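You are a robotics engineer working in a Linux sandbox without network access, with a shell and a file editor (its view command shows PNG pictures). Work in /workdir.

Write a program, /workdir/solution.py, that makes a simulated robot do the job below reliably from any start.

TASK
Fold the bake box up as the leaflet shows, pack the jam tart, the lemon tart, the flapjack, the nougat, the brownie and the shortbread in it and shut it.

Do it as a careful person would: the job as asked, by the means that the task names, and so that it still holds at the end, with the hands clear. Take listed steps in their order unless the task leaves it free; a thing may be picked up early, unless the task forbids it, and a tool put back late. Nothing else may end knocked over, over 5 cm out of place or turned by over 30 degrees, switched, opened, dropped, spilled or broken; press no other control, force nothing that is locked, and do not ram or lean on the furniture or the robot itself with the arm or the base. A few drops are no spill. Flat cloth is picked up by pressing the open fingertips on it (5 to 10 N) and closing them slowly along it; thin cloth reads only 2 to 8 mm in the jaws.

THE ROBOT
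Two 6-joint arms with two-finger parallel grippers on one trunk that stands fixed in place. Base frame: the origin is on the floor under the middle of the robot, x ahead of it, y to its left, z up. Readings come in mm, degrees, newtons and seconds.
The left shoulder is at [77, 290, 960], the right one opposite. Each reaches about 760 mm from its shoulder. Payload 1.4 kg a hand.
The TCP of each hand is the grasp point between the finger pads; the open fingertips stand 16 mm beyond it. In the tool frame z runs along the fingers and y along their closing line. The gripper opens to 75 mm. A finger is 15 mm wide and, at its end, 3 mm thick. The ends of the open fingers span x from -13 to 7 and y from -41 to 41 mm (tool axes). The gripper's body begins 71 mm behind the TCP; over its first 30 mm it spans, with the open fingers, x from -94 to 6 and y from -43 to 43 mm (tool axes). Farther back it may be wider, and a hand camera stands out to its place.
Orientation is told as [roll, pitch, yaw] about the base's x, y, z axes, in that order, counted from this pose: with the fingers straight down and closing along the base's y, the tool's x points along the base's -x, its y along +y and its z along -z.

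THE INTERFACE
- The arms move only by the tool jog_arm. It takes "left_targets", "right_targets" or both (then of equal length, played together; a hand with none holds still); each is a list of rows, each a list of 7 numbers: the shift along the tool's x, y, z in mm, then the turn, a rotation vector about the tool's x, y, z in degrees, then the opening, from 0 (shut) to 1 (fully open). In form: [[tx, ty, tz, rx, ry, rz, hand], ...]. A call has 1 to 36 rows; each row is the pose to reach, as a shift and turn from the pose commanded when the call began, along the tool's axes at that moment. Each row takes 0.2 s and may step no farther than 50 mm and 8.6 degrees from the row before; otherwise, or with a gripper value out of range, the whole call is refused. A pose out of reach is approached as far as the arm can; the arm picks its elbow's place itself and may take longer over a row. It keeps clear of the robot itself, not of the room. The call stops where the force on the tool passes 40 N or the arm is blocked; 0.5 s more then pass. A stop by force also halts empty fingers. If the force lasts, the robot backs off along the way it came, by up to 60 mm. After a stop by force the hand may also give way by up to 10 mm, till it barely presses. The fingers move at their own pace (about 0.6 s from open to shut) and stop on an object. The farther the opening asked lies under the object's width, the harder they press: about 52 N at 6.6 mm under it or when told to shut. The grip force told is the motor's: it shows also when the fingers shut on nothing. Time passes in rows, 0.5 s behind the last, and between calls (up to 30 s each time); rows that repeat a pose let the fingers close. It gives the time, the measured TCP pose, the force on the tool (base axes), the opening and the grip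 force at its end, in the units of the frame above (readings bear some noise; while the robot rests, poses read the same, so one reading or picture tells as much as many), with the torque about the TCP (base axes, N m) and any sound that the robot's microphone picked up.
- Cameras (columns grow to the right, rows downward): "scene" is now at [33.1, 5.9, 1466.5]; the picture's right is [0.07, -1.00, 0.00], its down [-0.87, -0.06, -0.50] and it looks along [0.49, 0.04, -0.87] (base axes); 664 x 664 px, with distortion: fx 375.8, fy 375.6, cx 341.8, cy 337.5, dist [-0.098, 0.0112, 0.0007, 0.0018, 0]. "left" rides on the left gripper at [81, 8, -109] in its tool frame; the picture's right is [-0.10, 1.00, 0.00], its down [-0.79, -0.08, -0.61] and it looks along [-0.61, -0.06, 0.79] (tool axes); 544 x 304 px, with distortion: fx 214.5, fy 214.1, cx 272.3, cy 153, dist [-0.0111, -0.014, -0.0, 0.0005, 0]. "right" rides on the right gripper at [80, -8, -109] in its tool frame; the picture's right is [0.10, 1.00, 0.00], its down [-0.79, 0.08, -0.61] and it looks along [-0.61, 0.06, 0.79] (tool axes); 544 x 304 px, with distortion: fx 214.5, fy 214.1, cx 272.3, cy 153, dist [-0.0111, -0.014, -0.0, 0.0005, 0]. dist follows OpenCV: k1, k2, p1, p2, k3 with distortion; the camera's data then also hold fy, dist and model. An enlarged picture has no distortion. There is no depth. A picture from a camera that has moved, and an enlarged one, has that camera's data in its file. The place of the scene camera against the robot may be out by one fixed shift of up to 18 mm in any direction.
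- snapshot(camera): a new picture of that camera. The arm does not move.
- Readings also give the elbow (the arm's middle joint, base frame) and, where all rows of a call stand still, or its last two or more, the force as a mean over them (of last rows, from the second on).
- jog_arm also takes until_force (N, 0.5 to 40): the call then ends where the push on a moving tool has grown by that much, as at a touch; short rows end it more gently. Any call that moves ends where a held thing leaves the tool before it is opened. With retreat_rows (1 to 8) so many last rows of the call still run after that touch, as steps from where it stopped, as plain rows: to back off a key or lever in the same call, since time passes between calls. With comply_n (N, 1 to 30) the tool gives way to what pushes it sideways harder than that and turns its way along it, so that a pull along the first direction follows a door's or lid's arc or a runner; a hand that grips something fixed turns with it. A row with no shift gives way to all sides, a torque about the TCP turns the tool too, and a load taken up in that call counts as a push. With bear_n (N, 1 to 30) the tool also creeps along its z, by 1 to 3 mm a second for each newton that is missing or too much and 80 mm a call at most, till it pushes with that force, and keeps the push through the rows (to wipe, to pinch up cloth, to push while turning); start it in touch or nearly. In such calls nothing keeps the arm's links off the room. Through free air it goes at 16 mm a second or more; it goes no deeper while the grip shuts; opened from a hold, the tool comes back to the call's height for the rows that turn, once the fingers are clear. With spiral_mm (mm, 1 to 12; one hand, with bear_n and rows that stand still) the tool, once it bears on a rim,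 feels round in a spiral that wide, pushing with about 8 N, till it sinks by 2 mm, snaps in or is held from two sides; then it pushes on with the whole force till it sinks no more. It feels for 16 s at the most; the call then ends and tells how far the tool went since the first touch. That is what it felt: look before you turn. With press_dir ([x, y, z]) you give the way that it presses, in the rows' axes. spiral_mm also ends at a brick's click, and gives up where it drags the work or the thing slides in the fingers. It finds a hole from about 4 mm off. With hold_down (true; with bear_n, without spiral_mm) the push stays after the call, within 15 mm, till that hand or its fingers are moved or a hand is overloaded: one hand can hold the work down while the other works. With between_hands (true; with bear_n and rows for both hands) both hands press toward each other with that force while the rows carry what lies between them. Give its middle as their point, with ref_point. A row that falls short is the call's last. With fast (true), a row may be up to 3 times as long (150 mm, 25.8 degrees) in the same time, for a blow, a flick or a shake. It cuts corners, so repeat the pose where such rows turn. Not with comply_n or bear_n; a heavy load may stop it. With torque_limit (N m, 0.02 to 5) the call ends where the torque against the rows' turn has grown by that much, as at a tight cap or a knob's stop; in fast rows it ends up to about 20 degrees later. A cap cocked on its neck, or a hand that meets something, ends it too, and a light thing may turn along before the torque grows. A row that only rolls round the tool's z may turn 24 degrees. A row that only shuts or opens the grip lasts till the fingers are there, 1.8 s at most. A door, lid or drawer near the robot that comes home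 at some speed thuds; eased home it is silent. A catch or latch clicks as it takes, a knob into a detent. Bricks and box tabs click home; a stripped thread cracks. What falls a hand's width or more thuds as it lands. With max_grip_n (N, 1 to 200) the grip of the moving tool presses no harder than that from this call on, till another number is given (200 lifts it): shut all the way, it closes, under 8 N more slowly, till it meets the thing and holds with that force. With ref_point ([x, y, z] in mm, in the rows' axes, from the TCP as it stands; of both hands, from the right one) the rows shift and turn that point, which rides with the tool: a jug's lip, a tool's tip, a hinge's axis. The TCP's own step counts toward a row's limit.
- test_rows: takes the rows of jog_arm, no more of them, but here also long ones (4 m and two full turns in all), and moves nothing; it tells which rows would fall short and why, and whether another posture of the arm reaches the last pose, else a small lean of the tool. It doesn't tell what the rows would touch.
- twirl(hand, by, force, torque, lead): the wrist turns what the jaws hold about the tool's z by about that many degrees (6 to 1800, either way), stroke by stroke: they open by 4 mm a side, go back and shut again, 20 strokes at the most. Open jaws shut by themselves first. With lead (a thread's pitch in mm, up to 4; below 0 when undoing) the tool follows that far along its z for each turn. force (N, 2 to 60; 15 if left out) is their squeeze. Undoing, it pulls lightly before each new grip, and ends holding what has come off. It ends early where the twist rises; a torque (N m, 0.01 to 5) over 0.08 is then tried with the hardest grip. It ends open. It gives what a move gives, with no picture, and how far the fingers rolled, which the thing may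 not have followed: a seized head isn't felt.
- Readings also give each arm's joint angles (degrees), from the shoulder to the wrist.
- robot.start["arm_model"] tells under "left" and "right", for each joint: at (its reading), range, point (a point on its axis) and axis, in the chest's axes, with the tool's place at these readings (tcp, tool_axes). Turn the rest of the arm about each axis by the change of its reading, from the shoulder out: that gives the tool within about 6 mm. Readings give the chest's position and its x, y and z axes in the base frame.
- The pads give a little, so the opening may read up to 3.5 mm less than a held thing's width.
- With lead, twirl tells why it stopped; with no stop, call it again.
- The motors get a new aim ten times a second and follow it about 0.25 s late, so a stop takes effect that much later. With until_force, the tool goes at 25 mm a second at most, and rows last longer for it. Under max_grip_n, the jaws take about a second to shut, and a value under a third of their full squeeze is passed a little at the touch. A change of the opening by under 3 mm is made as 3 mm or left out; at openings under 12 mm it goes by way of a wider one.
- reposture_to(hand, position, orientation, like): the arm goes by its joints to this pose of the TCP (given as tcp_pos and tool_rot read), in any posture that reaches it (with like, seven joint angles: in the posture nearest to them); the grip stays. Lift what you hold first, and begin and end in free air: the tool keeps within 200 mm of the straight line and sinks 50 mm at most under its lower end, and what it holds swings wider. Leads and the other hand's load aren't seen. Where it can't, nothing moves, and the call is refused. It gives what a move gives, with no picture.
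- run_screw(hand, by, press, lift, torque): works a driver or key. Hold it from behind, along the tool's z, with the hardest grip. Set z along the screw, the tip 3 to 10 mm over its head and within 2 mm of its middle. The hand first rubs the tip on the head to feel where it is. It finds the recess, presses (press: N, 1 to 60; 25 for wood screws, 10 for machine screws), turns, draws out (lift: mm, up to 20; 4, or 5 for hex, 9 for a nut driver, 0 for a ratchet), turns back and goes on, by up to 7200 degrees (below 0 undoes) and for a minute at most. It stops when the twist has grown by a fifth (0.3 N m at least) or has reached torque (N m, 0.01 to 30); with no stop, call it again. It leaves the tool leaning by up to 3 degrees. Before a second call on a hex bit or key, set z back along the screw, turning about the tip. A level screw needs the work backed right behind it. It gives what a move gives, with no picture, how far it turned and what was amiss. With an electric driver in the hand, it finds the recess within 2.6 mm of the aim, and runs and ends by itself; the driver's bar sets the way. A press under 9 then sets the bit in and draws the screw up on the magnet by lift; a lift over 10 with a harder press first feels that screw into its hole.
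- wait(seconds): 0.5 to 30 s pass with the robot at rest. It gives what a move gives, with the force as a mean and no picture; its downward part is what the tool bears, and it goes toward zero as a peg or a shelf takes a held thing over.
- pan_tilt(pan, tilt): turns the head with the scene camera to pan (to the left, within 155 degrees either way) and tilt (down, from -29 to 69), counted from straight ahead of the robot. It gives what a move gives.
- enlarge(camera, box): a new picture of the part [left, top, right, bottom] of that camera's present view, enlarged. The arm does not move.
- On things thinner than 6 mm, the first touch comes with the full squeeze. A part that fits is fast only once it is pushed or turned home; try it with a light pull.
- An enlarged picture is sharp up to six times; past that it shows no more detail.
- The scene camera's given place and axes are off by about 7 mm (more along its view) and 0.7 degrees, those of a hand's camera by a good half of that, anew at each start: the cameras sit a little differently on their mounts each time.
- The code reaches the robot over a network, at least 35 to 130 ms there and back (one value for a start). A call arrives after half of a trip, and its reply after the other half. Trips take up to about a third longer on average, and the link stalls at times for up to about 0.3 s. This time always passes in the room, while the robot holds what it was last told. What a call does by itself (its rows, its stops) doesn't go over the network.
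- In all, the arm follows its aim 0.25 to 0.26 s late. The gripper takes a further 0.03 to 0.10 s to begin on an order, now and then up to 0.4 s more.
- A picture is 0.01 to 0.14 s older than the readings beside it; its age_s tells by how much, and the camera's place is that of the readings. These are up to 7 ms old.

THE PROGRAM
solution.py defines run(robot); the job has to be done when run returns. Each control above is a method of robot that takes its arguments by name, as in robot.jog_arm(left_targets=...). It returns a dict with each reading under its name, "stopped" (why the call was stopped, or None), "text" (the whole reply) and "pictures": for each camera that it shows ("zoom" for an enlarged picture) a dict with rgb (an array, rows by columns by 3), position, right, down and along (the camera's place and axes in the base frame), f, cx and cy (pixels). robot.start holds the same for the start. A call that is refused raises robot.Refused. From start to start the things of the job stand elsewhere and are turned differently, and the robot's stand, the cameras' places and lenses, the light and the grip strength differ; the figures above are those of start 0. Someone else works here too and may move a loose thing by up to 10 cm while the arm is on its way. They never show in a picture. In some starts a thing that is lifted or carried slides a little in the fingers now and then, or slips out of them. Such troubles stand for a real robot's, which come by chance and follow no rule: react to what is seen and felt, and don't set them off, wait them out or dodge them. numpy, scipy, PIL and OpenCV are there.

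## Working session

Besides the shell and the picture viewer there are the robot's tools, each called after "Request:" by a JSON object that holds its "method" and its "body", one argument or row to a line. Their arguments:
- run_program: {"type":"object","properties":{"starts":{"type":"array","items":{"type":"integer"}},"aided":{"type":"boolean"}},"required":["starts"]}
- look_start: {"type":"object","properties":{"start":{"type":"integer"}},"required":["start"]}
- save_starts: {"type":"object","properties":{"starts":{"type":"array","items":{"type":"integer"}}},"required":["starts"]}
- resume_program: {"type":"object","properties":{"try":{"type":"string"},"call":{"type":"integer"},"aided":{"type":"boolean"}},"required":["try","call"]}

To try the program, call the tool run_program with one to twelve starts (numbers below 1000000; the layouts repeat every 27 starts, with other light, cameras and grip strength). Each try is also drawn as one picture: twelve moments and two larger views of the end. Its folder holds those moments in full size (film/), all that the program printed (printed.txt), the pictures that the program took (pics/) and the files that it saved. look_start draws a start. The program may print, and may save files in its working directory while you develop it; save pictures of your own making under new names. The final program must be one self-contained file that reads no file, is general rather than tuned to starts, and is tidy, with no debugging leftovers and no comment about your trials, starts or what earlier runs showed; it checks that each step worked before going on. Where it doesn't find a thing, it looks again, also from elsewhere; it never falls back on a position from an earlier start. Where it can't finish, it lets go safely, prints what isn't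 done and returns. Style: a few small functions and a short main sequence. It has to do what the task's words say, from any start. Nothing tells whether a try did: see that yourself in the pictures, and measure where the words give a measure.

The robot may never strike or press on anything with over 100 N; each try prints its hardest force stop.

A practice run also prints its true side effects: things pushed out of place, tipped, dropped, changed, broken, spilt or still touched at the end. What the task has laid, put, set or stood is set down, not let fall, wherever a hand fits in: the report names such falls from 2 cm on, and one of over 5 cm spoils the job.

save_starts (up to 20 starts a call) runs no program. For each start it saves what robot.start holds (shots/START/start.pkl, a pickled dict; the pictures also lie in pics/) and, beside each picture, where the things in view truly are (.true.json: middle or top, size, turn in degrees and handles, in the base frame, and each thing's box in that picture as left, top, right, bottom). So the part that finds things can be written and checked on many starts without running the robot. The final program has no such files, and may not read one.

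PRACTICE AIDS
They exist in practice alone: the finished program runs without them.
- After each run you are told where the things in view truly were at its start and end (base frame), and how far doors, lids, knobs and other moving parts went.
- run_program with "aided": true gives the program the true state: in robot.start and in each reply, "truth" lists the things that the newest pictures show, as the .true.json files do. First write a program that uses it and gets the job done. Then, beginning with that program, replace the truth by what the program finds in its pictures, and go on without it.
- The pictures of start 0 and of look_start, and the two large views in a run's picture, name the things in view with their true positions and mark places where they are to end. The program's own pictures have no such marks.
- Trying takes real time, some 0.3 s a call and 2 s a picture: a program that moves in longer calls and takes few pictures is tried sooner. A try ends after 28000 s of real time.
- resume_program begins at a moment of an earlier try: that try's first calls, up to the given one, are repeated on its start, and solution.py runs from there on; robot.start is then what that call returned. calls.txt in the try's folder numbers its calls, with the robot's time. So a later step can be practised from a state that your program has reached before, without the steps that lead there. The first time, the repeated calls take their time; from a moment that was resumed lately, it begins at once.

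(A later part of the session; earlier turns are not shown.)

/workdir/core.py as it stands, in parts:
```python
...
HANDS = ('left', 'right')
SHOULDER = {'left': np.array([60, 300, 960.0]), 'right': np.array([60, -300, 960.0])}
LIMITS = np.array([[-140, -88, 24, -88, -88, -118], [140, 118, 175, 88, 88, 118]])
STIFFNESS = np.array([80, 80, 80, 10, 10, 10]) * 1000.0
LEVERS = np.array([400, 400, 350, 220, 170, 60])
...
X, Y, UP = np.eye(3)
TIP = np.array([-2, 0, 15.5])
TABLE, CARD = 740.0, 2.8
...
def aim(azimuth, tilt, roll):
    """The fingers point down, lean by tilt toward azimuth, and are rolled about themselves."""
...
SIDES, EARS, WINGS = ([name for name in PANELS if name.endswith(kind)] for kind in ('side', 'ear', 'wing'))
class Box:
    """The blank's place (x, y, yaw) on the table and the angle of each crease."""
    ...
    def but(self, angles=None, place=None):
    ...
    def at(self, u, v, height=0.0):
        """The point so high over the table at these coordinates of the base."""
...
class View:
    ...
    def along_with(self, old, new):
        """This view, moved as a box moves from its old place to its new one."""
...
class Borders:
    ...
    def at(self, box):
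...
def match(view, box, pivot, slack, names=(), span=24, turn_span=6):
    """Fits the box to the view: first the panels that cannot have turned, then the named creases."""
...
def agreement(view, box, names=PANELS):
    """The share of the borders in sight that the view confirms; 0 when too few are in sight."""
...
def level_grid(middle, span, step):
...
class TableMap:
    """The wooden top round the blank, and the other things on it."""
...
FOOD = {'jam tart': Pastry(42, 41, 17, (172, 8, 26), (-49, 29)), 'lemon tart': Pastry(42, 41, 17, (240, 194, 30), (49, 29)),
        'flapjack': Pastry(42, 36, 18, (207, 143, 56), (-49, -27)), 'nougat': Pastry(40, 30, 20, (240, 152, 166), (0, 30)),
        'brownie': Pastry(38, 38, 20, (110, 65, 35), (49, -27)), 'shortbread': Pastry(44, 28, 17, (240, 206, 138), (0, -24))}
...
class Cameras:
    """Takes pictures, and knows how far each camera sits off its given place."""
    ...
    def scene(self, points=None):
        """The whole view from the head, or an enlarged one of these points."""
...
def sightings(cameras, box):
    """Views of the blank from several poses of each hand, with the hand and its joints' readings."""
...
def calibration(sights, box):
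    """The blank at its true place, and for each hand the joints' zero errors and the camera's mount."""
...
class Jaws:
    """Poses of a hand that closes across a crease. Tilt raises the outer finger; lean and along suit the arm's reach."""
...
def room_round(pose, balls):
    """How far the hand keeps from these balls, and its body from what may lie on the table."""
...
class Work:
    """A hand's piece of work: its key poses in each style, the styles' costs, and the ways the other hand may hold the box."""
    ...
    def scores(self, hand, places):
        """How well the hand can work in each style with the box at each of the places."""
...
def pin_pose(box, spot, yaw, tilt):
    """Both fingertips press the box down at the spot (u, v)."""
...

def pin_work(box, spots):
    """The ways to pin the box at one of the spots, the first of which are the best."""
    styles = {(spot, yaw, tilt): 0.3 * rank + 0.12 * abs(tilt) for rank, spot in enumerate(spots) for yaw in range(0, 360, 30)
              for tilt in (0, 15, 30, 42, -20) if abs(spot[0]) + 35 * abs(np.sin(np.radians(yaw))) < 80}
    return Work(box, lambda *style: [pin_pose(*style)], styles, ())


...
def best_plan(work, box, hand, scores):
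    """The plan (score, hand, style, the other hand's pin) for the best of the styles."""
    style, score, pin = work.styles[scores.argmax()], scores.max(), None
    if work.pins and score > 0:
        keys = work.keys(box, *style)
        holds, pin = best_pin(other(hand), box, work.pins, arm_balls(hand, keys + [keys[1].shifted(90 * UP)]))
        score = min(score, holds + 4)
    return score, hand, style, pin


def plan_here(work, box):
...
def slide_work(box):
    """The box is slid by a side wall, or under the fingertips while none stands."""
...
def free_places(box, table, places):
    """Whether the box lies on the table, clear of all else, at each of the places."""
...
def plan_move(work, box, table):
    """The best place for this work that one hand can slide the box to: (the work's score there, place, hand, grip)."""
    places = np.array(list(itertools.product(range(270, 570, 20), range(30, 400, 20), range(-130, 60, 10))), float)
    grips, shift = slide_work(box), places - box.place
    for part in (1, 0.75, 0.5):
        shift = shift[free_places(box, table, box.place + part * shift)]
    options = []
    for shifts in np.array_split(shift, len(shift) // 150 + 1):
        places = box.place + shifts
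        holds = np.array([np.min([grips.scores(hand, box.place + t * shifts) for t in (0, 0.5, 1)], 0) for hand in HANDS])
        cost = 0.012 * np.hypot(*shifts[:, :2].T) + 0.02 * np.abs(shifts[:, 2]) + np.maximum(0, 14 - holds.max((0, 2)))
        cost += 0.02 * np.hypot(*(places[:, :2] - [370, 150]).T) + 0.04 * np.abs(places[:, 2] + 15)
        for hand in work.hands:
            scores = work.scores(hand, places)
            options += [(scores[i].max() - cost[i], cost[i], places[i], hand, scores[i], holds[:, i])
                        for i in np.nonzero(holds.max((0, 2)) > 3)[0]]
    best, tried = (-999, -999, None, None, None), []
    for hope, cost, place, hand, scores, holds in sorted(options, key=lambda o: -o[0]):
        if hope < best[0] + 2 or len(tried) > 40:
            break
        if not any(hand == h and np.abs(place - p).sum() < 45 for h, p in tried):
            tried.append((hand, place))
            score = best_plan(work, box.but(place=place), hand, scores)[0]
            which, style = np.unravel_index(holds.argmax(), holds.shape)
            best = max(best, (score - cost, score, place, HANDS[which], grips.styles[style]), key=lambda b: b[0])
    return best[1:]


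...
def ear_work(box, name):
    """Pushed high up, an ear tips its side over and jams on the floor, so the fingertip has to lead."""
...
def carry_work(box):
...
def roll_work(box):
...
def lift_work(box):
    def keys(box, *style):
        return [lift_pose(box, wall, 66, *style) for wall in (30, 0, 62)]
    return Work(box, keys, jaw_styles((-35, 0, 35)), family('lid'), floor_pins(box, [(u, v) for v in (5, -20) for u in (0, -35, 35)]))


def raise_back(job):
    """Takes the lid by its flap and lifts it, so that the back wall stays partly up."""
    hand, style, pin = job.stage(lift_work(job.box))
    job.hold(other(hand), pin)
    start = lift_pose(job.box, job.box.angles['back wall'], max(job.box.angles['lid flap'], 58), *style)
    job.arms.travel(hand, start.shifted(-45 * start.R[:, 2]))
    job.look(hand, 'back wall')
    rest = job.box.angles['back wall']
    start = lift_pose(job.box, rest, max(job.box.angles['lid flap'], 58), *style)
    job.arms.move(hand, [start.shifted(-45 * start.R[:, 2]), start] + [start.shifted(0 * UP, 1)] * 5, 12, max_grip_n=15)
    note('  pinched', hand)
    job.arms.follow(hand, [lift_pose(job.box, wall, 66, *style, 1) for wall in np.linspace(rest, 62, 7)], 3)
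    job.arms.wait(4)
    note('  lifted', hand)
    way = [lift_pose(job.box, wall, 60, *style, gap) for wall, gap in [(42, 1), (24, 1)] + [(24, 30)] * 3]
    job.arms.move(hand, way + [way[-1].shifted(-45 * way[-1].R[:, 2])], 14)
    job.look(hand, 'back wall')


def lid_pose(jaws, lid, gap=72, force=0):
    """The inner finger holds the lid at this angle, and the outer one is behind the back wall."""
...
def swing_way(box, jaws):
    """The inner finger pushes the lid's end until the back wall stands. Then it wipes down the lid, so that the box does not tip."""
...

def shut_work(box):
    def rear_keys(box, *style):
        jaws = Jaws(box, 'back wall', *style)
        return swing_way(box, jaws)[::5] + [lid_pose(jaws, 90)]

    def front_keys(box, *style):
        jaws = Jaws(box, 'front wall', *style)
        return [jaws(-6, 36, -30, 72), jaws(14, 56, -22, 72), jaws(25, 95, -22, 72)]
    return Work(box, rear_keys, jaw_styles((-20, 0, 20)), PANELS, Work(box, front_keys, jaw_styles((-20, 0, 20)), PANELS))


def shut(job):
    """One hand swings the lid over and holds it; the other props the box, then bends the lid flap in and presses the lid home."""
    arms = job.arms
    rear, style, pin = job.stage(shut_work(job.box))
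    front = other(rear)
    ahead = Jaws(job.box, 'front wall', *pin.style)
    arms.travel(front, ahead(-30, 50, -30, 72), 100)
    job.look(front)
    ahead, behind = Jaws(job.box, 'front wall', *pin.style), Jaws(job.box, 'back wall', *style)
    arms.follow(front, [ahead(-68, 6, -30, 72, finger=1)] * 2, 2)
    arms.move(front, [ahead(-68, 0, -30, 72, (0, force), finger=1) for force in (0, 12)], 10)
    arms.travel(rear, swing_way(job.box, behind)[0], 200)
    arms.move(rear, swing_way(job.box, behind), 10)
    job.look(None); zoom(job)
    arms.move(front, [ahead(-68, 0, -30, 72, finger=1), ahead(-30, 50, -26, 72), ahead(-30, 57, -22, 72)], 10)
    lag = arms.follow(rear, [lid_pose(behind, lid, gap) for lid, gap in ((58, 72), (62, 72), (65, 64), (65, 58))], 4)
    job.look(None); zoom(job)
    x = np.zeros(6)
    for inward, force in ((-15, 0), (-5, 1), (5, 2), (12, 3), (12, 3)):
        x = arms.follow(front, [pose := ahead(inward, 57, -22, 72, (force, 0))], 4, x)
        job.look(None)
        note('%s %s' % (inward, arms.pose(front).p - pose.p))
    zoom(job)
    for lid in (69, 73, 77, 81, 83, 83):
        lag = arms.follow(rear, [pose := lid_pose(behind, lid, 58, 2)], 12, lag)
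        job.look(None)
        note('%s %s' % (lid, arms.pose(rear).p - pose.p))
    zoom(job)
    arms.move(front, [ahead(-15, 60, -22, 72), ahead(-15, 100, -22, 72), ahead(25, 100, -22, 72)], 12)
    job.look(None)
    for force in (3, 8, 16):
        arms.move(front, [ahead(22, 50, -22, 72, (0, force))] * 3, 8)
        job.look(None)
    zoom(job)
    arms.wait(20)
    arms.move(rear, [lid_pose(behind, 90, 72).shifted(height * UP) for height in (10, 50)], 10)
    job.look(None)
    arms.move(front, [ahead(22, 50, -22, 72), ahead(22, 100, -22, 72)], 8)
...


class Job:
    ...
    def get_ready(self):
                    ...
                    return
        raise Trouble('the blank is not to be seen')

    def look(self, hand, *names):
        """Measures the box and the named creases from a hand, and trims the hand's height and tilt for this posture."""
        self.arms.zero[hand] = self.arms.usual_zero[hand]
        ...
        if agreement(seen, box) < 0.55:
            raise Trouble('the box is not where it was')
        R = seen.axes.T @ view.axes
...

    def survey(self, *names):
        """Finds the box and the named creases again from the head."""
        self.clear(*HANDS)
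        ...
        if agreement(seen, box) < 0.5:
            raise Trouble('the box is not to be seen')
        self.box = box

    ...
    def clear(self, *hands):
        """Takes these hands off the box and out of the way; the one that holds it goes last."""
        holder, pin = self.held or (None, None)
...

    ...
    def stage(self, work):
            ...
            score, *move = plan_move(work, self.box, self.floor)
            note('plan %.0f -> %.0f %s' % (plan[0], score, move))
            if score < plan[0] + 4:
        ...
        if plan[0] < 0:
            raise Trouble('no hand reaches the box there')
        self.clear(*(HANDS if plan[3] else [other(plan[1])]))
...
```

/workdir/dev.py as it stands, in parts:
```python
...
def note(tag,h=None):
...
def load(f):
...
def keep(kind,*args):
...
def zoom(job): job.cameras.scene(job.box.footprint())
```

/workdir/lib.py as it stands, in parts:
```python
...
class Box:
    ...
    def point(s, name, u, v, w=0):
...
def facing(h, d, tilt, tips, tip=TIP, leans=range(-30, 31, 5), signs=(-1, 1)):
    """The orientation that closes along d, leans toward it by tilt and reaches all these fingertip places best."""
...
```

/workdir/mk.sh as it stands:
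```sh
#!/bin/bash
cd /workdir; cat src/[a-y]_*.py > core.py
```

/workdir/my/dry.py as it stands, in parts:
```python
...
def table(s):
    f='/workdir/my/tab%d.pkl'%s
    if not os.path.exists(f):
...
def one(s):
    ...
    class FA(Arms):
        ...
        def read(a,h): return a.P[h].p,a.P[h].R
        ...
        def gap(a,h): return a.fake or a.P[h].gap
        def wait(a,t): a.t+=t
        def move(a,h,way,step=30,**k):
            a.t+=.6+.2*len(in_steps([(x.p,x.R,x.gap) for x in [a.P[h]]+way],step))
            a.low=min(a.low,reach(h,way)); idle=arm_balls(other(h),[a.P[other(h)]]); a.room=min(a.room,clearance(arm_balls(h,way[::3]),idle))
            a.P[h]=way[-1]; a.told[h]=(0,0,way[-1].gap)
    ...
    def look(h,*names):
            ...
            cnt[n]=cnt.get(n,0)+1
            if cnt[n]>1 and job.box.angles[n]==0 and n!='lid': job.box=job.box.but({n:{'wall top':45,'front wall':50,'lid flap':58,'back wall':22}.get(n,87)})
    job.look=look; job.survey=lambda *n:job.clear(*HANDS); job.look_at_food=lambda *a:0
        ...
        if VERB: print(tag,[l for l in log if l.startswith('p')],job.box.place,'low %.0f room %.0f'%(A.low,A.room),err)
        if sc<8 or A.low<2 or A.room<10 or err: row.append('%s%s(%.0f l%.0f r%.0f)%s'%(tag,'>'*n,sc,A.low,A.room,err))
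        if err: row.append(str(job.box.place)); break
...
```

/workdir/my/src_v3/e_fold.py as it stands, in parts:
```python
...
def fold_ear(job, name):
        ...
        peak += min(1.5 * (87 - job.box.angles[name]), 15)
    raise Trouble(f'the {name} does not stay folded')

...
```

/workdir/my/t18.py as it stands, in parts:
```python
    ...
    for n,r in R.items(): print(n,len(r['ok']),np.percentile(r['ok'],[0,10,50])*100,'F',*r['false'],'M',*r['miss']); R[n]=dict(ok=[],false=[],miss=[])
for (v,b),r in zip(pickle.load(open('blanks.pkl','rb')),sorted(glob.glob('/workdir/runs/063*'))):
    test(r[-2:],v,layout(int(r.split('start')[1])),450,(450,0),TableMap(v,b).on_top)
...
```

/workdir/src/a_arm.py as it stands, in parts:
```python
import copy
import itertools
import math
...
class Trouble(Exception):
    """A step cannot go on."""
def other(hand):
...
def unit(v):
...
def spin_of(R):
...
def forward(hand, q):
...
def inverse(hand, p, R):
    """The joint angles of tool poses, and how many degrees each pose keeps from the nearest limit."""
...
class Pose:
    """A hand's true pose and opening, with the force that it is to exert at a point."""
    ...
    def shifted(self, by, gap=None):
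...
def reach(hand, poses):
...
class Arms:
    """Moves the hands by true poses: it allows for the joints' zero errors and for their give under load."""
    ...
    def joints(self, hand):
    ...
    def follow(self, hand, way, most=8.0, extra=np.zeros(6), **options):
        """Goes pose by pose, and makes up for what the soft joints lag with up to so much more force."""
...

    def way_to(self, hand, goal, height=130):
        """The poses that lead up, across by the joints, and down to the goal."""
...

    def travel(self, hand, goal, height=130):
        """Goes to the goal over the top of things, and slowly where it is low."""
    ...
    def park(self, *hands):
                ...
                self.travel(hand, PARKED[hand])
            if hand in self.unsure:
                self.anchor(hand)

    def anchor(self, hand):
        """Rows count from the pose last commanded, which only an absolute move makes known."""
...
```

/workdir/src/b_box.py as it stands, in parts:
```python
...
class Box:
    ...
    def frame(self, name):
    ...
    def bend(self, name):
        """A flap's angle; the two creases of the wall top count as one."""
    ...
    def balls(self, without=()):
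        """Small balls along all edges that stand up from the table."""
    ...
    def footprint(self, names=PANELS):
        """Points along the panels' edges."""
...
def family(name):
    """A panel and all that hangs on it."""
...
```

```bash
cd /workdir && cat > my/ed.py <<'E'
import os; os.chdir('/workdir')
def sub(f,a,b,n=1):
    s=open(f).read()
    if a not in s: print('!!MISSING',f,a[:70]); return
    open(f,'w').write(s.replace(a,b) if n==0 else s.replace(a,b,n))
def between(f,a,b,new):
    s=open(f).read()
    if a not in s or (b and b not in s[s.index(a):]): print('!!MISSING',f,a[:50],b); open('my/lost.txt','a').write(new); return
    i=s.index(a); j=s.index(b,i) if b else len(s); open(f,'w').write(s[:i]+new+s[j:])
A,B,C,CF,CV,D,E,F,G,H=['src/%s.py'%n for n in 'a_arm b_box c_see c_seefood c_view d_plan e_fold f_pack g_shut h_job'.split()]
E
cat > src/f_pack.py <<'E'


PAD = np.array([-3, 0, 11.0])


def pick_pose(name, spot, twist, lean):
    """The open jaws round a pastry that lies at the spot."""
    length, width, height = FOOD[name][:3]
    return Pose(spot[:3] + height / 2 * UP, aim(spot[3] + twist, lean, 0), 20 + (length if twist % 180 else width), tool_point=PAD)


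def best_pick(job, hand, name, liked=15, facing=None):
    """How well this hand can take the pastry, and in which style."""
    things = np.vstack([job.box.balls()] + [[*(spot[:3] + 9 * UP), 21] for n, spot in job.food.items() if n != name])
    options = []
    for twist, lean in itertools.product(range(0, 360, 15 if 'tart' in name else 90), range(-20, 46, 5)):
        pose = pick_pose(name, job.food[name], twist, lean)
        cost = 0.3 * abs(lean - liked) + 0.3 * (pose.gap - 20 - FOOD[name].width) + 2 * max(0, 6 - room_round(pose, things))
        cost += 0 if facing is None else 0.2 * np.linalg.norm(spin_of(facing.T @ pose.R))
        options.append((min(reach(hand, [pose, pose.shifted(50 * UP)]), 20) - cost, (twist, lean)))
    return max(options)


def in_box(box, spot):
    """A spot's coordinates (u, v) on the box's base, or None where it lies outside."""
    R, t = box.frame('base')
    place = ((spot[:3] - t) @ R)[:2]
    return place if np.all(np.abs(place) < [88, 74]) else None


def free_slot(job, name):
    """The pastry's own slot, or the nearest free place where another pastry has come to lie on it."""
    taken = [place for spot in job.food.values() if (place := in_box(job.box, spot)) is not None]
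    places = np.array([FOOD[name].slot, *itertools.product(range(-54, 55, 6), range(-36, 37, 6))])
    room = cdist(places, taken + [(999, 999)]).min(1)
    return places[np.argmax(np.minimum(room, 43) - 0.03 * np.linalg.norm(places - places[0], axis=1))]


def slot_pose(box, name, slot, twist, lean, gap=0):
    return Pose(box.at(*slot, CARD + FOOD[name].height / 2), aim(box.place[2] + twist, lean, 0), gap, tool_point=PAD)


def slot_work(box, name, slot, hands, liked):
    def keys(box, *style):
        return [slot_pose(box, name, slot, *style, FOOD[name].width + 8).shifted(height * UP) for height in (0, 62)]
    styles = {(twist, lean): 0.2 * abs(lean - liked) for twist in range(0, 360, 90) for lean in range(-5, 41, 5)}
    return Work(box, keys, styles, (), hands=hands)


def pick_up(job, hand, name, lean):
    """Looks at a pastry from above, feels for what it stands on and takes it in a light grip. Gives the pose and its lean."""
    arms = job.arms
    above = pick_pose(name, job.food[name], *best_pick(job, hand, name, lean)[1]).shifted(50 * UP, 75)
    arms.travel(hand, above)
    job.look_at_food(hand, name)
    twist, lean = best_pick(job, hand, name, lean, above.R)[1]
    pose = pick_pose(name, job.food[name], twist, lean)
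    lag = arms.follow(hand, [pose.shifted(35 * UP), pose.shifted(20 * UP)], 3)
    arms.follow(hand, [pose.shifted(-11 * UP)], 3, lag)
    pose = pose.shifted(np.clip(arms.pose(hand).p[2] - pose.p[2] + 3.5, -7, 7) * UP)
    note('  felt %.1f' % (pose.p - pick_pose(name, job.food[name], twist, lean).p)[2])
    arms.follow(hand, [pose, pose.shifted(0 * UP, 0)], 3, lag, max_grip_n=4)
    arms.wait(2)
    note('  took %s %s %s' % (name, twist, lean), hand)
    if not 12 < arms.gap(hand) < pose.gap - 12:
        raise Trouble(f'the {name} is not in the fingers')
    return pose.shifted(0 * UP, 0), lean


def set_down(arms, hand, pose):
    arms.follow(hand, [pose.shifted(55 * UP), pose.shifted(25 * UP), pose], 3)
    note('  put', hand)
    arms.laden, loose = False, pose.shifted(0 * UP, arms.gap(hand) + 9)
    arms.move(hand, [loose] * 4 + [loose.shifted(60 * UP)], 10)


def pack(job, name):
    """Carries a pastry to its place in the box, just over the walls."""
    job.find_food(name)
    if in_box(job.box, job.food[name]) is not None:
        return
    arms, slot, picks = job.arms, free_slot(job, name), {hand: best_pick(job, hand, name) for hand in HANDS}
    best, (_, lean) = max(picks.values())
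    note('picks %s' % {h: round(p[0]) for h, p in picks.items()})
    if best < -15:
        raise Trouble(f'no hand reaches the {name}')
    hand, style = job.stage(slot_work(job.box, name, slot, [h for h in HANDS if picks[h][0] > min(best - 1, 10)], lean))
    taken, lean = pick_up(job, hand, name, style[1])
    arms.laden = True
    try:
        arms.travel(hand, slot_pose(job.box, name, slot, *style).shifted(60 * UP), 66)
        job.look(hand)
        set_down(arms, hand, slot_pose(job.box, name, slot, *style).shifted(0.2 * abs(lean - style[1]) * UP))
    except Trouble:
        arms.wait(2)
        if arms.laden and arms.gap(hand) > 12:
            arms.travel(hand, taken.shifted(55 * UP), 66)
            set_down(arms, hand, taken)
        raise
    finally:
        arms.laden = False
E
cat > src/h_job.py <<'E'


class Job:
    """The robot, what it knows of the box, the table and the pastries, and the hand that holds the box down."""

    def __init__(self, robot):
        self.robot, self.arms = robot, Arms(robot)
        self.cameras = Cameras(self.arms)
        self.box = self.table = self.held = None
        self.food, self.creases_at_work = {}, ()

    def look(self, hand, *names):
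        """Measures the box and the named creases from a hand, and trims the hand's height and tilt for this posture."""
        self.arms.zero[hand] = self.arms.usual_zero[hand]
        view = self.cameras.hand(hand)
        pose = self.arms.pose(hand)
        seen, box = match(view, self.box, pose.point, (10, 10, 4, 0, 0, 3, 1.2, 1.2, 0), names, 36, 8)
        keep('look', view, self.box, seen, box, pose, names)
        if agreement(seen, box) < 0.55:
            raise Trouble('the box is not where it was')
        R = seen.axes.T @ view.axes
        true_joints = inverse(hand, seen.eye + R @ (pose.p - view.eye), R @ pose.R)[0]
        self.box, self.arms.zero[hand] = box, self.arms.zero[hand] + true_joints - self.arms.joints(hand)

    def survey(self, *names):
        """Finds the box and the named creases again from the head."""
        self.clear(*HANDS)
        box, slack = self.box, (20, 20, 6, 0, 0, 2, 0.1, 0.1, 0)
        for span, turn_span in ((132, 38), (18, 6)):
            view = self.cameras.scene(np.vstack([box.footprint() + span * way for way in (X, -X, Y, -Y)] + [box.at(0, 0, 200)]))
            seen, box = match(view, box, view.eye, slack, names, span, turn_span)
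        keep('survey', view, self.box, seen, box, None, names)
        if agreement(seen, box) < 0.5:
            raise Trouble('the box is not to be seen')
        self.box = box

    def expect(self, name, least):
        if self.box.bend(name) < least:
            raise Trouble(f'the {name} does not stay folded')

    def find_food(self, name):
        """Finds the pastries from the head, this one at least."""
        self.clear(*HANDS)
        view = self.cameras.scene(level_grid((450, 0, TABLE), 400, 400).reshape(-1, 3))
        self.food = find_food(view, np.array([450, 0]), 450, allowed=self.table.on_top)
        keep('food', view, self.food, None)
        if name not in self.food:
            raise Trouble(f'the {name} is not to be seen')

    def look_at_food(self, hand, name):
        view = self.cameras.hand(hand)
        found = find_food(view, self.food[name], 30, [name])
        keep('food', view, found, self.food[name])
        if not found:
            raise Trouble(f'the {name} is not where it was')
        shift = (found[name] - self.food[name]) * [1, 1, 0, 0]
        self.food = {n: spot + shift for n, spot in self.food.items()} | found

    def hold(self, hand, style):
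        self.arms.travel(hand, pin_pose(self.box, *style).shifted(60 * UP))
        self.look(hand)
        pin = pin_pose(self.box, *style)
        self.held = hand, pin
        self.arms.move(hand, [pin.shifted(55 * UP), pin.shifted(0 * UP), pin], 12)

    def clear(self, *hands):
        """Takes these hands off the box and out of the way; the one that holds it goes last."""
        holder, pin = self.held or (None, None)
        self.arms.park(*(hand for hand in hands if hand != holder))
        if holder in hands:
            self.held = None
            self.arms.move(holder, [pin.shifted(0 * UP), pin.shifted(30 * UP)], 12)
            self.arms.park(holder)

    def slide(self, place, hand, style):
        """Takes hold of the box and slides it to the place."""
        keys = slide_work(self.box).keys
        self.clear(other(hand))
        self.arms.travel(hand, keys(self.box, *style)[0].shifted(55 * UP))
        self.look(hand)
        way = [keys(self.box.but(place=on), *style) for on in np.linspace(self.box.place, place, 12)]
        first, last = way[0][0].shifted(0 * UP), way[-1][0].shifted(0 * UP)
        self.arms.move(hand, [first.shifted(50 * UP), first] + way[0][-1:] * 4, 14, max_grip_n=12)
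        if self.arms.gap(hand) > way[0][-1].gap + 6:
            raise Trouble('the fingers do not close on the side wall')
        self.arms.move(hand, [poses[-1] for poses in way + way[-1:]], 12)
        note('  slid', hand)
        self.box = self.box.but(place=place)
        self.arms.move(hand, [last] * 3 + [last.shifted(55 * UP)], 14)
        self.look(hand)

    def plan(self, work, *creases):
        """A good plan for the work on these creases. Where that needs it, the box is slid to a better place first."""
        self.creases_at_work = creases
        if self.held:
            self.clear(*HANDS)
        plan = plan_here(work, self.box)
        for _ in range(3):
            score, *move = plan_move(work, self.box, self.table) if plan[0] < 15 else plan
            if score < plan[0] + 4:
                break
            note('plan %.0f -> %.0f %s' % (plan[0], score, move))
            self.slide(*move)
            plan = plan_here(work, self.box)
        note('plan %.0f %s %s %s' % plan)
        if plan[0] < -3:
            raise Trouble('no hand reaches the box there')
        self.clear(*(HANDS if work.pins else [other(plan[1])]))
        return plan[1:]

    def stage(self, work, *creases):
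        """Plans the work, and has the other hand pin the box where the work asks for that."""
        hand, style, pin = self.plan(work, *creases)
        if work.pins:
            self.hold(other(hand), pin)
        return hand, style

    def let_go(self):
        for hand in HANDS:
            self.arms.move(hand, [self.arms.pose(hand).shifted(0 * UP, min(75, self.arms.gap(hand) + 16))] * 3)
        self.clear(*HANDS)

    def do(self, step, *details):
        """Takes a step. After trouble the hands let go, the box is looked at afresh and the step is taken again."""
        for again in (False, True, True, True):
            try:
                if again:
                    self.let_go()
                    if self.box:
                        self.survey(*self.creases_at_work)
                note('== %s %s' % (step.__name__, details))
                return step(self, *details)
            except (Trouble, self.robot.Refused) as trouble:
                reason = trouble
                note('TROUBLE %s' % trouble)
        raise Trouble(reason)


def get_ready(job):
    """Finds the blank, calibrates the arms and cameras on it, and maps the table."""
    job.arms.park(*HANDS)
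    for pan, tilt in ((6, 62), (22, 56), (-10, 66)):
        job.robot.pan_tilt(pan=pan, tilt=tilt)
        view = job.cameras.scene()
        seen, blank = match(view, Box((430, 150, 0)), view.eye, (20, 20, 5, 0, 0, 15, 0.7, 0.7, 0), (), 264, 180)
        keep('blank', seen, blank)
        if agreement(seen, blank) > 0.7:
            break
    else:
        raise Trouble('the blank is not to be seen')
    box, errors = calibration(list(sightings(job.cameras, blank)), blank)
    seen.white = job.cameras.scene().white
    if agreement(seen, blank) < 0.6:
        raise Trouble('the blank has been moved')
    for hand, (zero, mount) in errors.items():
        job.arms.zero[hand], job.arms.usual_zero[hand], job.cameras.mounts[hand] = zero, zero, mount
    seen = seen.along_with(blank, box)
    job.cameras.mounts['scene'] = np.r_[seen.eye - view.eye, spin_of(seen.axes.T @ view.axes)]
    job.box, job.table = box, TableMap(seen, box)


def easiest_first(job, work, names):
    names = list(names)
    while names:
        yield names.pop(np.argmax([plan_here(work(job.box, name), job.box)[0] for name in names]))


def steps(job):
    """The job's steps, in the leaflet's order."""
    yield get_ready,
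    for side in easiest_first(job, flap_work, SIDES):
        yield fold_flap, side, 84
    for ear in easiest_first(job, ear_work, EARS):
        yield fold_ear, ear
    yield fold_flap, 'wall top', 36
    yield raise_front,
    for side in SIDES:
        yield square_side, side
    yield roll_front,
    for wing in easiest_first(job, flap_work, WINGS):
        yield fold_flap, wing, 86
    yield fold_flap, 'lid flap', 45
    yield raise_back,
    for pastry in FOOD:
        yield pack, pastry
    yield shut,


def run(robot):
    job = Job(robot)
    for step, *details in steps(job):
        try:
            job.do(step, *details)
        except Trouble as trouble:
            print('Not done from this step on:', step.__name__.replace('_', ' '), *details[:1], f'({trouble})')
            with contextlib.suppress(Trouble, robot.Refused):
                job.let_go()
            return
E
PYTHONPATH=my python3 - <<'E'
from ed import *
sub(G,"floor_pins","pin_work",0)
sub(G,"""    hand, style, pin = job.stage(lift_work(job.box))
    job.hold(other(hand), pin)
""","""    hand, style = job.stage(lift_work(job.box), 'back wall')
""")
sub(G,"""way[-1].R[:, 2])], 14)
    job.look(hand, 'back wall')
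""","""way[-1].R[:, 2])], 14)
    job.look(hand, 'back wall')
    job.expect('back wall', 12)
""")
between(G,"def shut(job)",None,'''def shut(job):
    """One hand swings the lid over and holds it; the other props the box, then bends the lid flap in and presses the lid home."""
    arms = job.arms
    rear, style, front_style = job.plan(shut_work(job.box), 'back wall', 'lid')
    front = other(rear)
    arms.travel(front, Jaws(job.box, 'front wall', *front_style)(-30, 70, -30, 72), 100)
    job.look(front, 'back wall', 'lid')
    ahead = Jaws(job.box, 'front wall', *front_style)
    arms.travel(rear, lid_pose(Jaws(job.box, 'back wall', *style), 5).shifted(lid_height(job.box) * UP), 200)
    job.look(rear)
    behind = Jaws(job.box, 'back wall', *style)
    arms.follow(front, [ahead(-80, 16, -30, 72, finger=1), ahead(-68, 10, -30, 72, finger=1)], 2)
    arms.move(front, [ahead(-68, 0, -30, 72, (0, force), finger=1) for force in (0, 12)], 10)
    arms.travel(rear, swing_way(job.box, behind)[0], 180 + lid_height(job.box))
    arms.move(rear, swing_way(job.box, behind), 10)
    zoom(job, 'swung')
    arms.move(front, [ahead(-68, 0, -30, 72, finger=1), ahead(-30, 50, -26, 72), ahead(-30, 57, -22, 72)], 10)
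    lag = arms.follow(rear, [lid_pose(behind, lid, gap) for lid, gap in ((58, 72), (62, 72), (65, 64), (65, 58))], 4)
    zoom(job, 'held')
    arms.follow(front, [ahead(inward, 57, -22, 72, (force, 0)) for inward, force in ((-15, 0), (-5, 1), (5, 2), (12, 3), (12, 3))], 4)
    zoom(job, 'tucked')
    lag = arms.follow(rear, [lid_pose(behind, lid, 58, 2) for lid in (69, 73, 77, 81, 83, 83)], 12, lag)
    zoom(job, 'lowered')
    arms.move(front, [ahead(-15, 60, -22, 72), ahead(-15, 100, -22, 72), ahead(22, 100, -22, 72)], 12)
    zoom(job, 'out')
    arms.move(front, [ahead(22, 50, -22, 72, (0, force)) for force in (3, 3, 8, 8, 16, 16, 16)], 8)
    arms.wait(20)
    arms.move(rear, [lid_pose(behind, 90, 72).shifted(height * UP) for height in (10, 50)], 10)
    arms.move(front, [ahead(22, 50, -22, 72), ahead(22, 100, -22, 72)], 8)
    job.box = job.box.but({name: 90 for name in family('back wall') + EARS})
    job.survey('back wall', 'lid')
    zoom(job, 'end')
    job.expect('back wall', 80)
    job.expect('lid', 82)
''')
sub(G,"def shut_work",'''def lid_height(box):
    """How far the open lid stands up beyond the usual height of a hand's way."""
    return max(0, box.footprint()[:, 2].max() - TABLE - 115)


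def shut_work''')
sub(A,"import copy\n","import contextlib\nimport copy\n")
sub(A,"""            if hand in self.unsure:
                self.anchor(hand)
""","""            if hand in self.unsure:
                self.anchor(hand)
            self.zero[hand] = self.usual_zero[hand]
""")
E
./mk.sh; cd my; time python3 dry.py 6 | cut -c1-260
```

```text
LS ["plan -15 -> 21 [array([470., 350., -50.]), 'left', ((-40, 0), 0, 0)]", 'plan 21 left (1, -10, 0) None'] [470. 350. -50.] low 5 room 482 
RS ['plan 24 left (-1, 0, 30) None'] [470. 350. -50.] low -3 room 475 
RFE ["plan -23 -> 21 [array([430., 170., -20.]), 'left', ('left side', 1, 0)]", 'plan 21 right (120, 0, 180, 12) ((-40, 100), 0, 0)'] [430. 170. -20.] low -3 room 62 
LFE ['plan 17 right (0, 1, 180, 12) ((-40, 160), 120, 0)'] [430. 170. -20.] low 10 room 58 
RBE ["plan 12 -> 22 [array([450., 190.,   0.]), 'left', ('left side', -1, 0)]", 'plan 22 left (180, 0, 0, 0) ((-40, -115), 300, -20)'] [450. 190.   0.] low 10 room 49 
LBE ['plan 22 left (180, 0.6, 0, 0) ((40, -115), 90, 30)'] [450. 190.   0.] low -2 room 63 
WT ['plan 24 left (-1, 0, 16) None'] [450. 190.   0.] low 4 room 140 
raise_front ['plan 6 right (-1, 20, 16) ((25, 20), 270, 30)'] [450. 190.   0.] low 4 room 23 
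LS ["plan 25 left ('left side', -1, 0) None"] [450. 190.   0.] low 10 room 85 
RS ["plan 23 left ('right side', 1, 0) None"] [450. 190.   0.] low -10 room 400 
roll_front ["plan -17 -> 24 [array([390., 150., -10.]), 'left', ('left side', -1, 0)]", 'plan 24 right (-1, 0, 16) ((0, 100), 0, 0)'] [390. 150. -10.] low -10 room 40 
RLW ['plan 25 left (-1, 0, 0) None'] [390. 150. -10.] low -10 room 53 
LLW ["plan 11 -> 21 [array([550., 110.,  40.]), 'left', ('left side', -1, 15)]", 'plan 21 left (-1, 10, 0) None'] [550. 110.  40.] low -10 room 364 
LF ['plan 17 left (1, -20, 0) None'] [550. 110.  40.] low 6 room 400 
raise_back ["plan -20 -> 21 [array([390., 150., -10.]), 'left', ('left side', -1, 15)]", 'plan 21 left (-1, 10, 0) ((0, -20), 90, 30)'] [390. 150. -10.] low 4 room 48 
JT ["picks {'left': -20, 'right': 20}", "plan 12 -> 20 [array([410.,  70., -10.]), 'left', ('left side', -1, 0)]", 'plan 20 right (0, 20) None'] [410.  70. -10.] low 10 room 158 
LT ["picks {'left': -84, 'right': 20}", 'plan 21 right (0, 35) None'] [410.  70. -10.] low 10 room 153 
F ["picks {'left': -3, 'right': 20}", 'plan 20 right (0, 10) None'] [410.  70. -10.] low 10 room 205 
N ["picks {'left': -58, 'right': 20}", 'plan 24 right (90, 20) None'] [410.  70. -10.] low 10 room 206 
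B ["picks {'left': 14, 'right': 20}", 'plan 20 left (0, 10) None'] [410.  70. -10.] low 6 room 234 
S ["picks {'left': -23, 'right': 17}", 'plan 25 right (0, 25) None'] [410.  70. -10.] low 10 room 224 
shut ['plan 21 left (1, -10, 0) (-1, 0, 0)'] [410.  70. -10.] low 4 room 70 
6 f288 768s cpu26 sl7 RS(24 l-3 r475) RFE>(21 l-3 r62) LBE(22 l-2 r63) raise_front(6 l4 r23) RS(23 l-10 r400) roll_front>(24 l-10 r40) RLW(25 l-10 r53) LLW>(21 l-10 r364)/workdir/core.py:238: RuntimeWarning: divide by zero encountered in scalar divide
  extra = extra * min(1, most / np.abs(np.radians(extra) * STIFFNESS / LEVERS).max())

real	0m27.112s
user	0m26.594s
sys	0m0.349s
```

```bash
cd /workdir && PYTHONPATH=my python3 - <<'E'
from ed import *
sub(A,"extra = extra * min(1, most / np.abs(np.radians(extra) * STIFFNESS / LEVERS).max())","extra = extra / max(1, np.abs(np.radians(extra) * STIFFNESS / LEVERS).max() / most)")
sub('my/dry.py',"a.low=min(a.low,reach(h,way));","""w=min(way,key=lambda x:reach(h,[x]))
            if reach(h,[w])<a.low:
                q,m=inverse(h,w.p,w.R); a.why=('board' if m>reach(h,[w])+1e-6 else 'j%d=%.0f'%((k:=np.minimum(q-LIMITS[0],LIMITS[1]-q).argmin()),q[k]))+'z%.0f'%(w.p[2]-TABLE)
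            a.low=min(a.low,reach(h,way));""")
sub('my/dry.py',"row.append('%s%s(%.0f l%.0f r%.0f)%s'%(tag,'>'*n,sc,A.low,A.room,err))","row.append('%s%s(%.0f%s%s)%s'%(tag,'>'*n,sc,' l%.0f %s'%(A.low,A.why) if A.low<0 else '',' r%.0f'%A.room if A.room<10 else '',err))")
sub('my/dry.py',"A.low<2 or","A.low<0 or")
E
./mk.sh; cd my; time python3 dry.py | cut -c1-300
```

```text
0 f256 783s cpu35 sl8 RS(25 l-10 j2=14z130) LBE>(23 l-10 j2=14z130) RLW(25 l-10 j2=14z130) LLW>(24 l-10 j2=14z130) raise_back>(23 l-9 j3=97z143)
1 f256 759s cpu30 sl7 RLW(25 l-10 j2=14z130) LLW>(18 l-10 j2=14z130)
2 f256 736s cpu26 sl5 RS(25 l-2 j3=90z130) LS(14 l-2 j3=90z130) RLW(25 l-10 j2=14z130) LLW>(18 l-10 j2=14z130)
3 f224 238s cpu17 sl2 LFE(2) raise_front(-16) !!no hand reaches the box there [430. 250.   0.]
4 f248 798s cpu36 sl8 RS>(25 l-10 j2=14z130) RFE(21 l-10 j2=14z130) RBE>(22 l-3 j3=91z146) LFE(3) raise_front(6) RS(23 l-10 j2=14z146) roll_front>(24 l-10 j2=14z146) RLW(25 l-10 j2=14z130) LLW>(24 l-10 j2=14z130) raise_back>(23 l-9 j3=97z143)
5 f292 752s cpu19 sl7 RS>(25 l-10 j2=14z130) LS>(20 l-10 j2=14z130) raise_front(7) RLW(25 l-10 j2=14z130) LLW>(16 l-10 j2=14z130) raise_back(21 l-15 j3=103z143)
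6 f288 768s cpu25 sl7 RS(24 l-3 j3=91z130) RFE>(21 l-3 j3=91z130) LBE(22 l-2 j2=22z135) raise_front(6) RS(23 l-10 j2=14z146) roll_front>(24 l-10 j2=14z146) RLW(25 l-10 j2=14z130) LLW>(21 l-10 j2=14z130)
7 f252 40s cpu7 sl1 LFE(-5) !!no hand reaches the box there [430. 370. -50.]
8 f240 776s cpu41 sl8 RLW(25 l-10 j2=14z130) LLW>(24 l-10 j2=14z130) raise_back>(23 l-9 j3=97z143)
9 f220 727s cpu23 sl5 LFE(1) raise_front(7) RLW(25 l-2 j3=90z146)
10 f260 855s cpu38 sl11 RS>(25 l-10 j2=14z130) RFE(21 l-10 j2=14z130) RBE>(22 l-3 j3=91z146) RS(24 l-2 j3=90z146) roll_front>(24 l-2 j3=90z146) RLW(25 l-10 j2=14z130) LLW>(24 l-10 j2=14z130) raise_back>(23 l-9 j3=97z143)
11 f220 37s cpu5 sl1 RS(25 l-10 j2=14z130) LS>(23 l-10 j2=14z130) LFE(-10) !!no hand reaches the box there [410. 390. -40.]
12 f216 806s cpu38 sl9 LBE(22 l-2 j2=22z135) RLW(25 l-10 j2=14z130) LLW>(24 l-10 j2=14z130) raise_back>(23 l-9 j3=97z143)multiprocessing.pool.RemoteTraceback: 
"""
Traceback (most recent call last):
  File "/workdir/my/dry.py", line 58, in one
    try: step(job,*d); err=''
         ~~~~^^^^^^^^
  File "/workdir/core.py", line 1040, in fold_ear
    hand, style = job.stage(ear_work(job.box, name), name)
                  ~~~~~~~~~^^^^^^^^^^^^^^^^^^^^^^^^^^^^^^^
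  File "/workdir/core.py", line 1464, in stage
    self.hold(other(hand), pin)
    ~~~~~~~~~^^^^^^^^^^^^^^^^^^
  File "/workdir/core.py", line 1409, in hold
    self.arms.travel(hand, pin_pose(self.box, *style).shifted(60 * UP))
                           ~~~~~~~~^^^^^^^^^^^^^^^^^^
TypeError: Value after * must be an iterable, not NoneType
"""

The above exception was the direct cause of the following exception:

Traceback (most recent call last):
  File "/workdir/my/dry.py", line 68, in <module>
    for r in (map(one,S) if VERB else Pool(2).imap(one,S)): print(r,flush=True)
              ^^^^^^^^^^^^^^^^^^^^^^^^^^^^^^^^^^^^^^^^^^^
TypeError: Value after * must be an iterable, not NoneType

real	3m5.599s
user	6m3.065s
sys	0m3.048s
```

```bash
cd /workdir && PYTHONPATH=my python3 - <<'E'
from ed import *
between(A,"    def way_to","    def travel",'''    def way_to(self, hand, goal, height):
        """The poses that lead up, across by the joints, and down to the goal."""
        def raised(pose, most=np.inf):
            high = pose.shifted(np.clip(TABLE + height - pose.point[2], 0, most) * UP)
            home = unit((SHOULDER[hand] - high.p) * [1, 1, 0])
            for _ in range(15):
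                if inverse(hand, high.p, high.R)[0][2] < LIMITS[0, 2] + 3:
                    high = high.shifted(8 * home)
            return high
        here = self.pose(hand).shifted(0 * UP, self.told[hand][2])
        start, end = (inverse(hand, pose.p, pose.R)[0] for pose in (raised(here), raised(goal)))
        across = [forward(hand, q) for q in np.linspace(start, end, int(np.abs(start - end).max() / 7) + 2)]
        return [raised(here, 60), raised(here)] + [raised(Pose(p + R @ TIP, R, goal.gap)) for p, R in across[1:]] + [raised(goal, 60), goal]

''')
sub(D,"if work.pins and score > 0:","if work.pins and score > -5:")
sub(D,"""            scores = work.scores(hand, places)
            options += [(scores[i].max() - cost[i], cost[i],""","""            scores = work.scores(hand, places)
            hopes = np.minimum(scores.max(1), work.pins.scores(other(hand), places).max(1) if work.pins else 99)
            options += [(hopes[i] - cost[i], cost[i],""")
sub(D,"len(tried) > 40","len(tried) > 80")
E
./mk.sh; cd my; time python3 dry.py | cut -c1-300
```

```text
0 f256 788s cpu40 sl8 RS(25 l-1 j3=89z145) LBE>(23 l-1 j3=89z145) RLW(25 l-1 j3=89z130) LLW>(24 l-1 j3=89z130)
1 f256 761s cpu32 sl7 RLW(25 l-1 j3=89z130) LLW>(18 l-1 j3=89z130) shut(21 l-3 j3=91z193)
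2 f256 738s cpu25 sl5 RS(25 l-1 j3=89z145) LS(14 l-1 j3=89z145) RLW(25 l-1 j3=89z130) LLW>(18 l-1 j3=89z130) shut(21 l-3 j3=91z193)
3 f224 786s cpu44 sl9 raise_front>(7) raise_back(20 l-14 j3=102z143) shut>(24 l-2 j3=90z193)
4 f248 801s cpu49 sl9 RS>(25 l-1 j3=89z145) RFE(21 l-1 j3=89z145) RLW(25 l-1 j3=89z130) LLW>(24 l-1 j3=89z130) raise_back>(22 l-9 j3=97z143) shut(20 l-5 j3=93z193)
5 f292 753s cpu29 sl7 RS>(25 l-1 j3=89z145) LS>(20 l-1 j3=89z145) raise_front(7) RLW(25 l-1 j3=89z130) LLW>(16 l-1 j3=89z130) raise_back(21 l-15 j3=103z143)
6 f288 784s cpu36 sl8 RS(24 l-1 j3=89z145) RFE>(21 l-1 j3=89z145) WT(24 l-0 j3=88z145) raise_front>(11 l-0 j3=88z145) RLW(25 l-1 j3=89z130) LLW>(21 l-1 j3=89z130) shut(21 l-2 j3=90z193)
7 f252 812s cpu51 sl9 RLW(25 l-0 j3=88z130) LLW>(24 l-0 j3=88z130) shut>(25 l-2 j3=90z193)
8 f240 749s cpu58 sl7 RLW(25 l-1 j3=89z130) LLW>(24 l-1 j3=89z130) raise_back>(22 l-9 j3=97z143) shut(20 l-5 j3=93z193)
9 f220 731s cpu37 sl5 
10 f260 857s cpu56 sl11 RS>(25 l-1 j3=89z145) RFE(21 l-1 j3=89z145) RLW(25 l-0 j3=88z130) LLW>(24 l-0 j3=88z130) shut>(25 l-2 j3=90z193)
11 f220 768s cpu39 sl8 RLW(25 l-1 j3=89z130) LLW>(24 l-1 j3=89z130) raise_back>(24 l-8 j3=96z143) shut>(25 l-2 j3=90z193)
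12 f216 821s cpu41 sl10 RS(24 l-0 j3=88z145) LS(21 l-0 j3=88z145) RLW(25 l-0 j3=88z130) LLW>(24 l-0 j3=88z130) raise_back>(24 l-8 j3=96z143) shut>(25 l-2 j3=90z193)
13 f216 798s cpu49 sl9 shut>(25 l-2 j3=90z193)
14 f224 797s cpu40 sl9 RLW(25 l-0 j3=88z130) LLW>(24 l-0 j3=88z130) raise_back>(24 l-8 j3=96z143) shut>(25 l-2 j3=90z193)
15 f220 755s cpu42 sl7 
16 f252 834s cpu52 sl11 RLW(25 l-1 j3=89z130) LLW>(18 l-1 j3=89z130) shut>(25 l-2 j3=90z193)
17 f220 724s cpu32 sl5 RLW(25 l-1 j3=89z130) LLW>(18 l-1 j3=89z130) shut(21 l-3 j3=91z193)
18 f220 754s cpu37 sl7 
19 f268 66s cpu4 sl0 RFE(-8) !!no hand reaches the box there [ 422.  251. -122.]
20 f220 265s cpu18 sl5 LBE>(3) RBE(4) raise_front>(-3) !!no hand reaches the box there [350. 270.   0.]
21 f216 781s cpu38 sl8 RLW(25 l-1 j3=89z130) LLW>(18 l-1 j3=89z130) N(16 l-2 boardz14) S(19 l-3 boardz13) shut(21 l-3 j3=91z193)
22 f224 24s cpu4 sl0 RFE(-5) !!no hand reaches the box there [335. 365. -68.]
23 f304 748s cpu25 sl7 LLW(6)
24 f224 69s cpu8 sl0 RBE(7) LBE(-7) !!no hand reaches the box there [ 287.  206. -101.]
25 f224 220s cpu11 sl5 RFE>(-4) !!no hand reaches the box there [430. 230.  20.]
26 f224 784s cpu31 sl8 raise_front(3) RLW(25 l-1 j3=89z130) LLW>(18 l-1 j3=89z130) JT>(25 l-5 j3=93z130) F(21 l-3 boardz13) shut>(24 l-2 j3=90z193)
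real	8m8.107s
user	15m21.787s
sys	0m16.249s
```

```bash
cd /workdir/my && cat > t19.py <<'E'
from dry import *
import glob
for (v,b),r in zip(pickle.load(open('blanks.pkl','rb')),sorted(glob.glob('/workdir/runs/063*'))):
    s=int(r.split('start')[1]); M=TableMap(v,b); M.front=M.grid[np.nonzero(M.top[:,190]>0)[0].min(),0,0]; print(s,M.front,table(s).front,end='; '); pickle.dump(M,open('tab%d.pkl'%s,'wb'))
print()
b0=Box((0,0,0),{n:87 for n in SIDES}); b1=b0.but({n:87 for n in EARS}); b2=b1.but({'wall top':45}); b3=b2.but({'front wall':50}); b4=b1.but({n:90 for n in family('front wall')}); b5=b4.but({n:90 for n in WINGS}|{'lid flap':58}); b6=b5.but({'back wall':22})
W=[(n[:7],b0,ear_work(b0,n)) for n in EARS]+[('carry',b2,carry_work(b2)),('roll',b3,roll_work(b3)),('lift',b5,lift_work(b5)),('shut',b6,shut_work(b6))]
P=np.array(list(itertools.product(range(270, 570, 20), range(30, 400, 20), range(-180, 180, 10))), float)
def f(s):
  M=table(s); out=[]
  for n,b,w in W:
    pl=P[free_places(b,M,P)]; pl=pl[pl[:,1]<300]; o=[]
    for h in HANDS:
        for c in np.array_split(pl,len(pl)//150+1):
            sc=w.scores(h,c); ho=np.minimum(sc.max(1),w.pins.scores(other(h),c).max(1)+4); o+=[(ho[i],h,c[i],sc[i]) for i in range(len(c))]
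    o.sort(key=lambda x:-x[0]); r=max(((best_plan(w,b.but(place=p),h,sc)[0],h[0],tuple(map(int,p))) for _,h,p,sc in o[:40]))
    out.append('%s %.0f%s%s'%(n,*r))
  return '%d %s'%(s,' '.join(out).replace(', ',','))
print(*Pool(2).map(f,[19,20,22,24,25,3]),sep='\n')
E
time python3 t19.py
```

```text
1 260.0 256.0; 12 184.0 216.0; 16 252.0 252.0; 19 248.0 268.0; 2 244.0 256.0; 21 132.0 216.0; 22 168.0 224.0; 24 104.0 224.0; 25 180.0 224.0; 4 244.0 248.0; 6 288.0 288.0; 7 248.0 252.0; 
19 left fr 13l(430,210,-120) left ba 16l(430,210,-70) right f -17l(410,270,10) right b 16l(550,130,30) carry -3r(350,250,-10) roll 14r(370,210,-20) lift 24l(350,230,0) shut 24l(410,170,10)
20 left fr 8r(470,290,-10) left ba 16l(330,290,-10) right f 18r(390,290,-10) right b 14l(470,290,0) carry -3r(350,270,0) roll 9r(330,230,-10) lift 24l(350,230,0) shut 22l(390,190,10)
22 left fr -28l(430,270,-20) left ba 10l(350,270,-30) right f -9l(350,270,20) right b 20l(330,250,10) carry 4r(310,230,10) roll 24r(330,170,10) lift 24l(350,230,0) shut 25l(410,150,10)
24 left fr -29l(430,250,-20) left ba -7l(330,190,-80) right f -9l(390,290,20) right b 4l(310,270,0) carry 5l(450,170,-140) roll 24l(550,50,-150) lift 24l(350,230,0) shut 24r(550,30,170)
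25 left fr -28l(430,270,-20) left ba 10l(370,270,-50) right f -9l(390,290,20) right b 18l(350,290,10) carry 14r(530,90,20) roll 23l(470,270,-160) lift 24l(350,230,0) shut 24l(530,70,10)
3 left fr -28l(430,270,-20) left ba 10l(410,250,-50) right f -17l(410,270,10) right b 15l(430,250,0) carry 7r(370,230,-10) roll 20r(410,170,-30) lift 24l(350,230,0) shut 24l(410,170,10)
real	1m22.244s
user	2m3.547s
sys	0m7.058s
```

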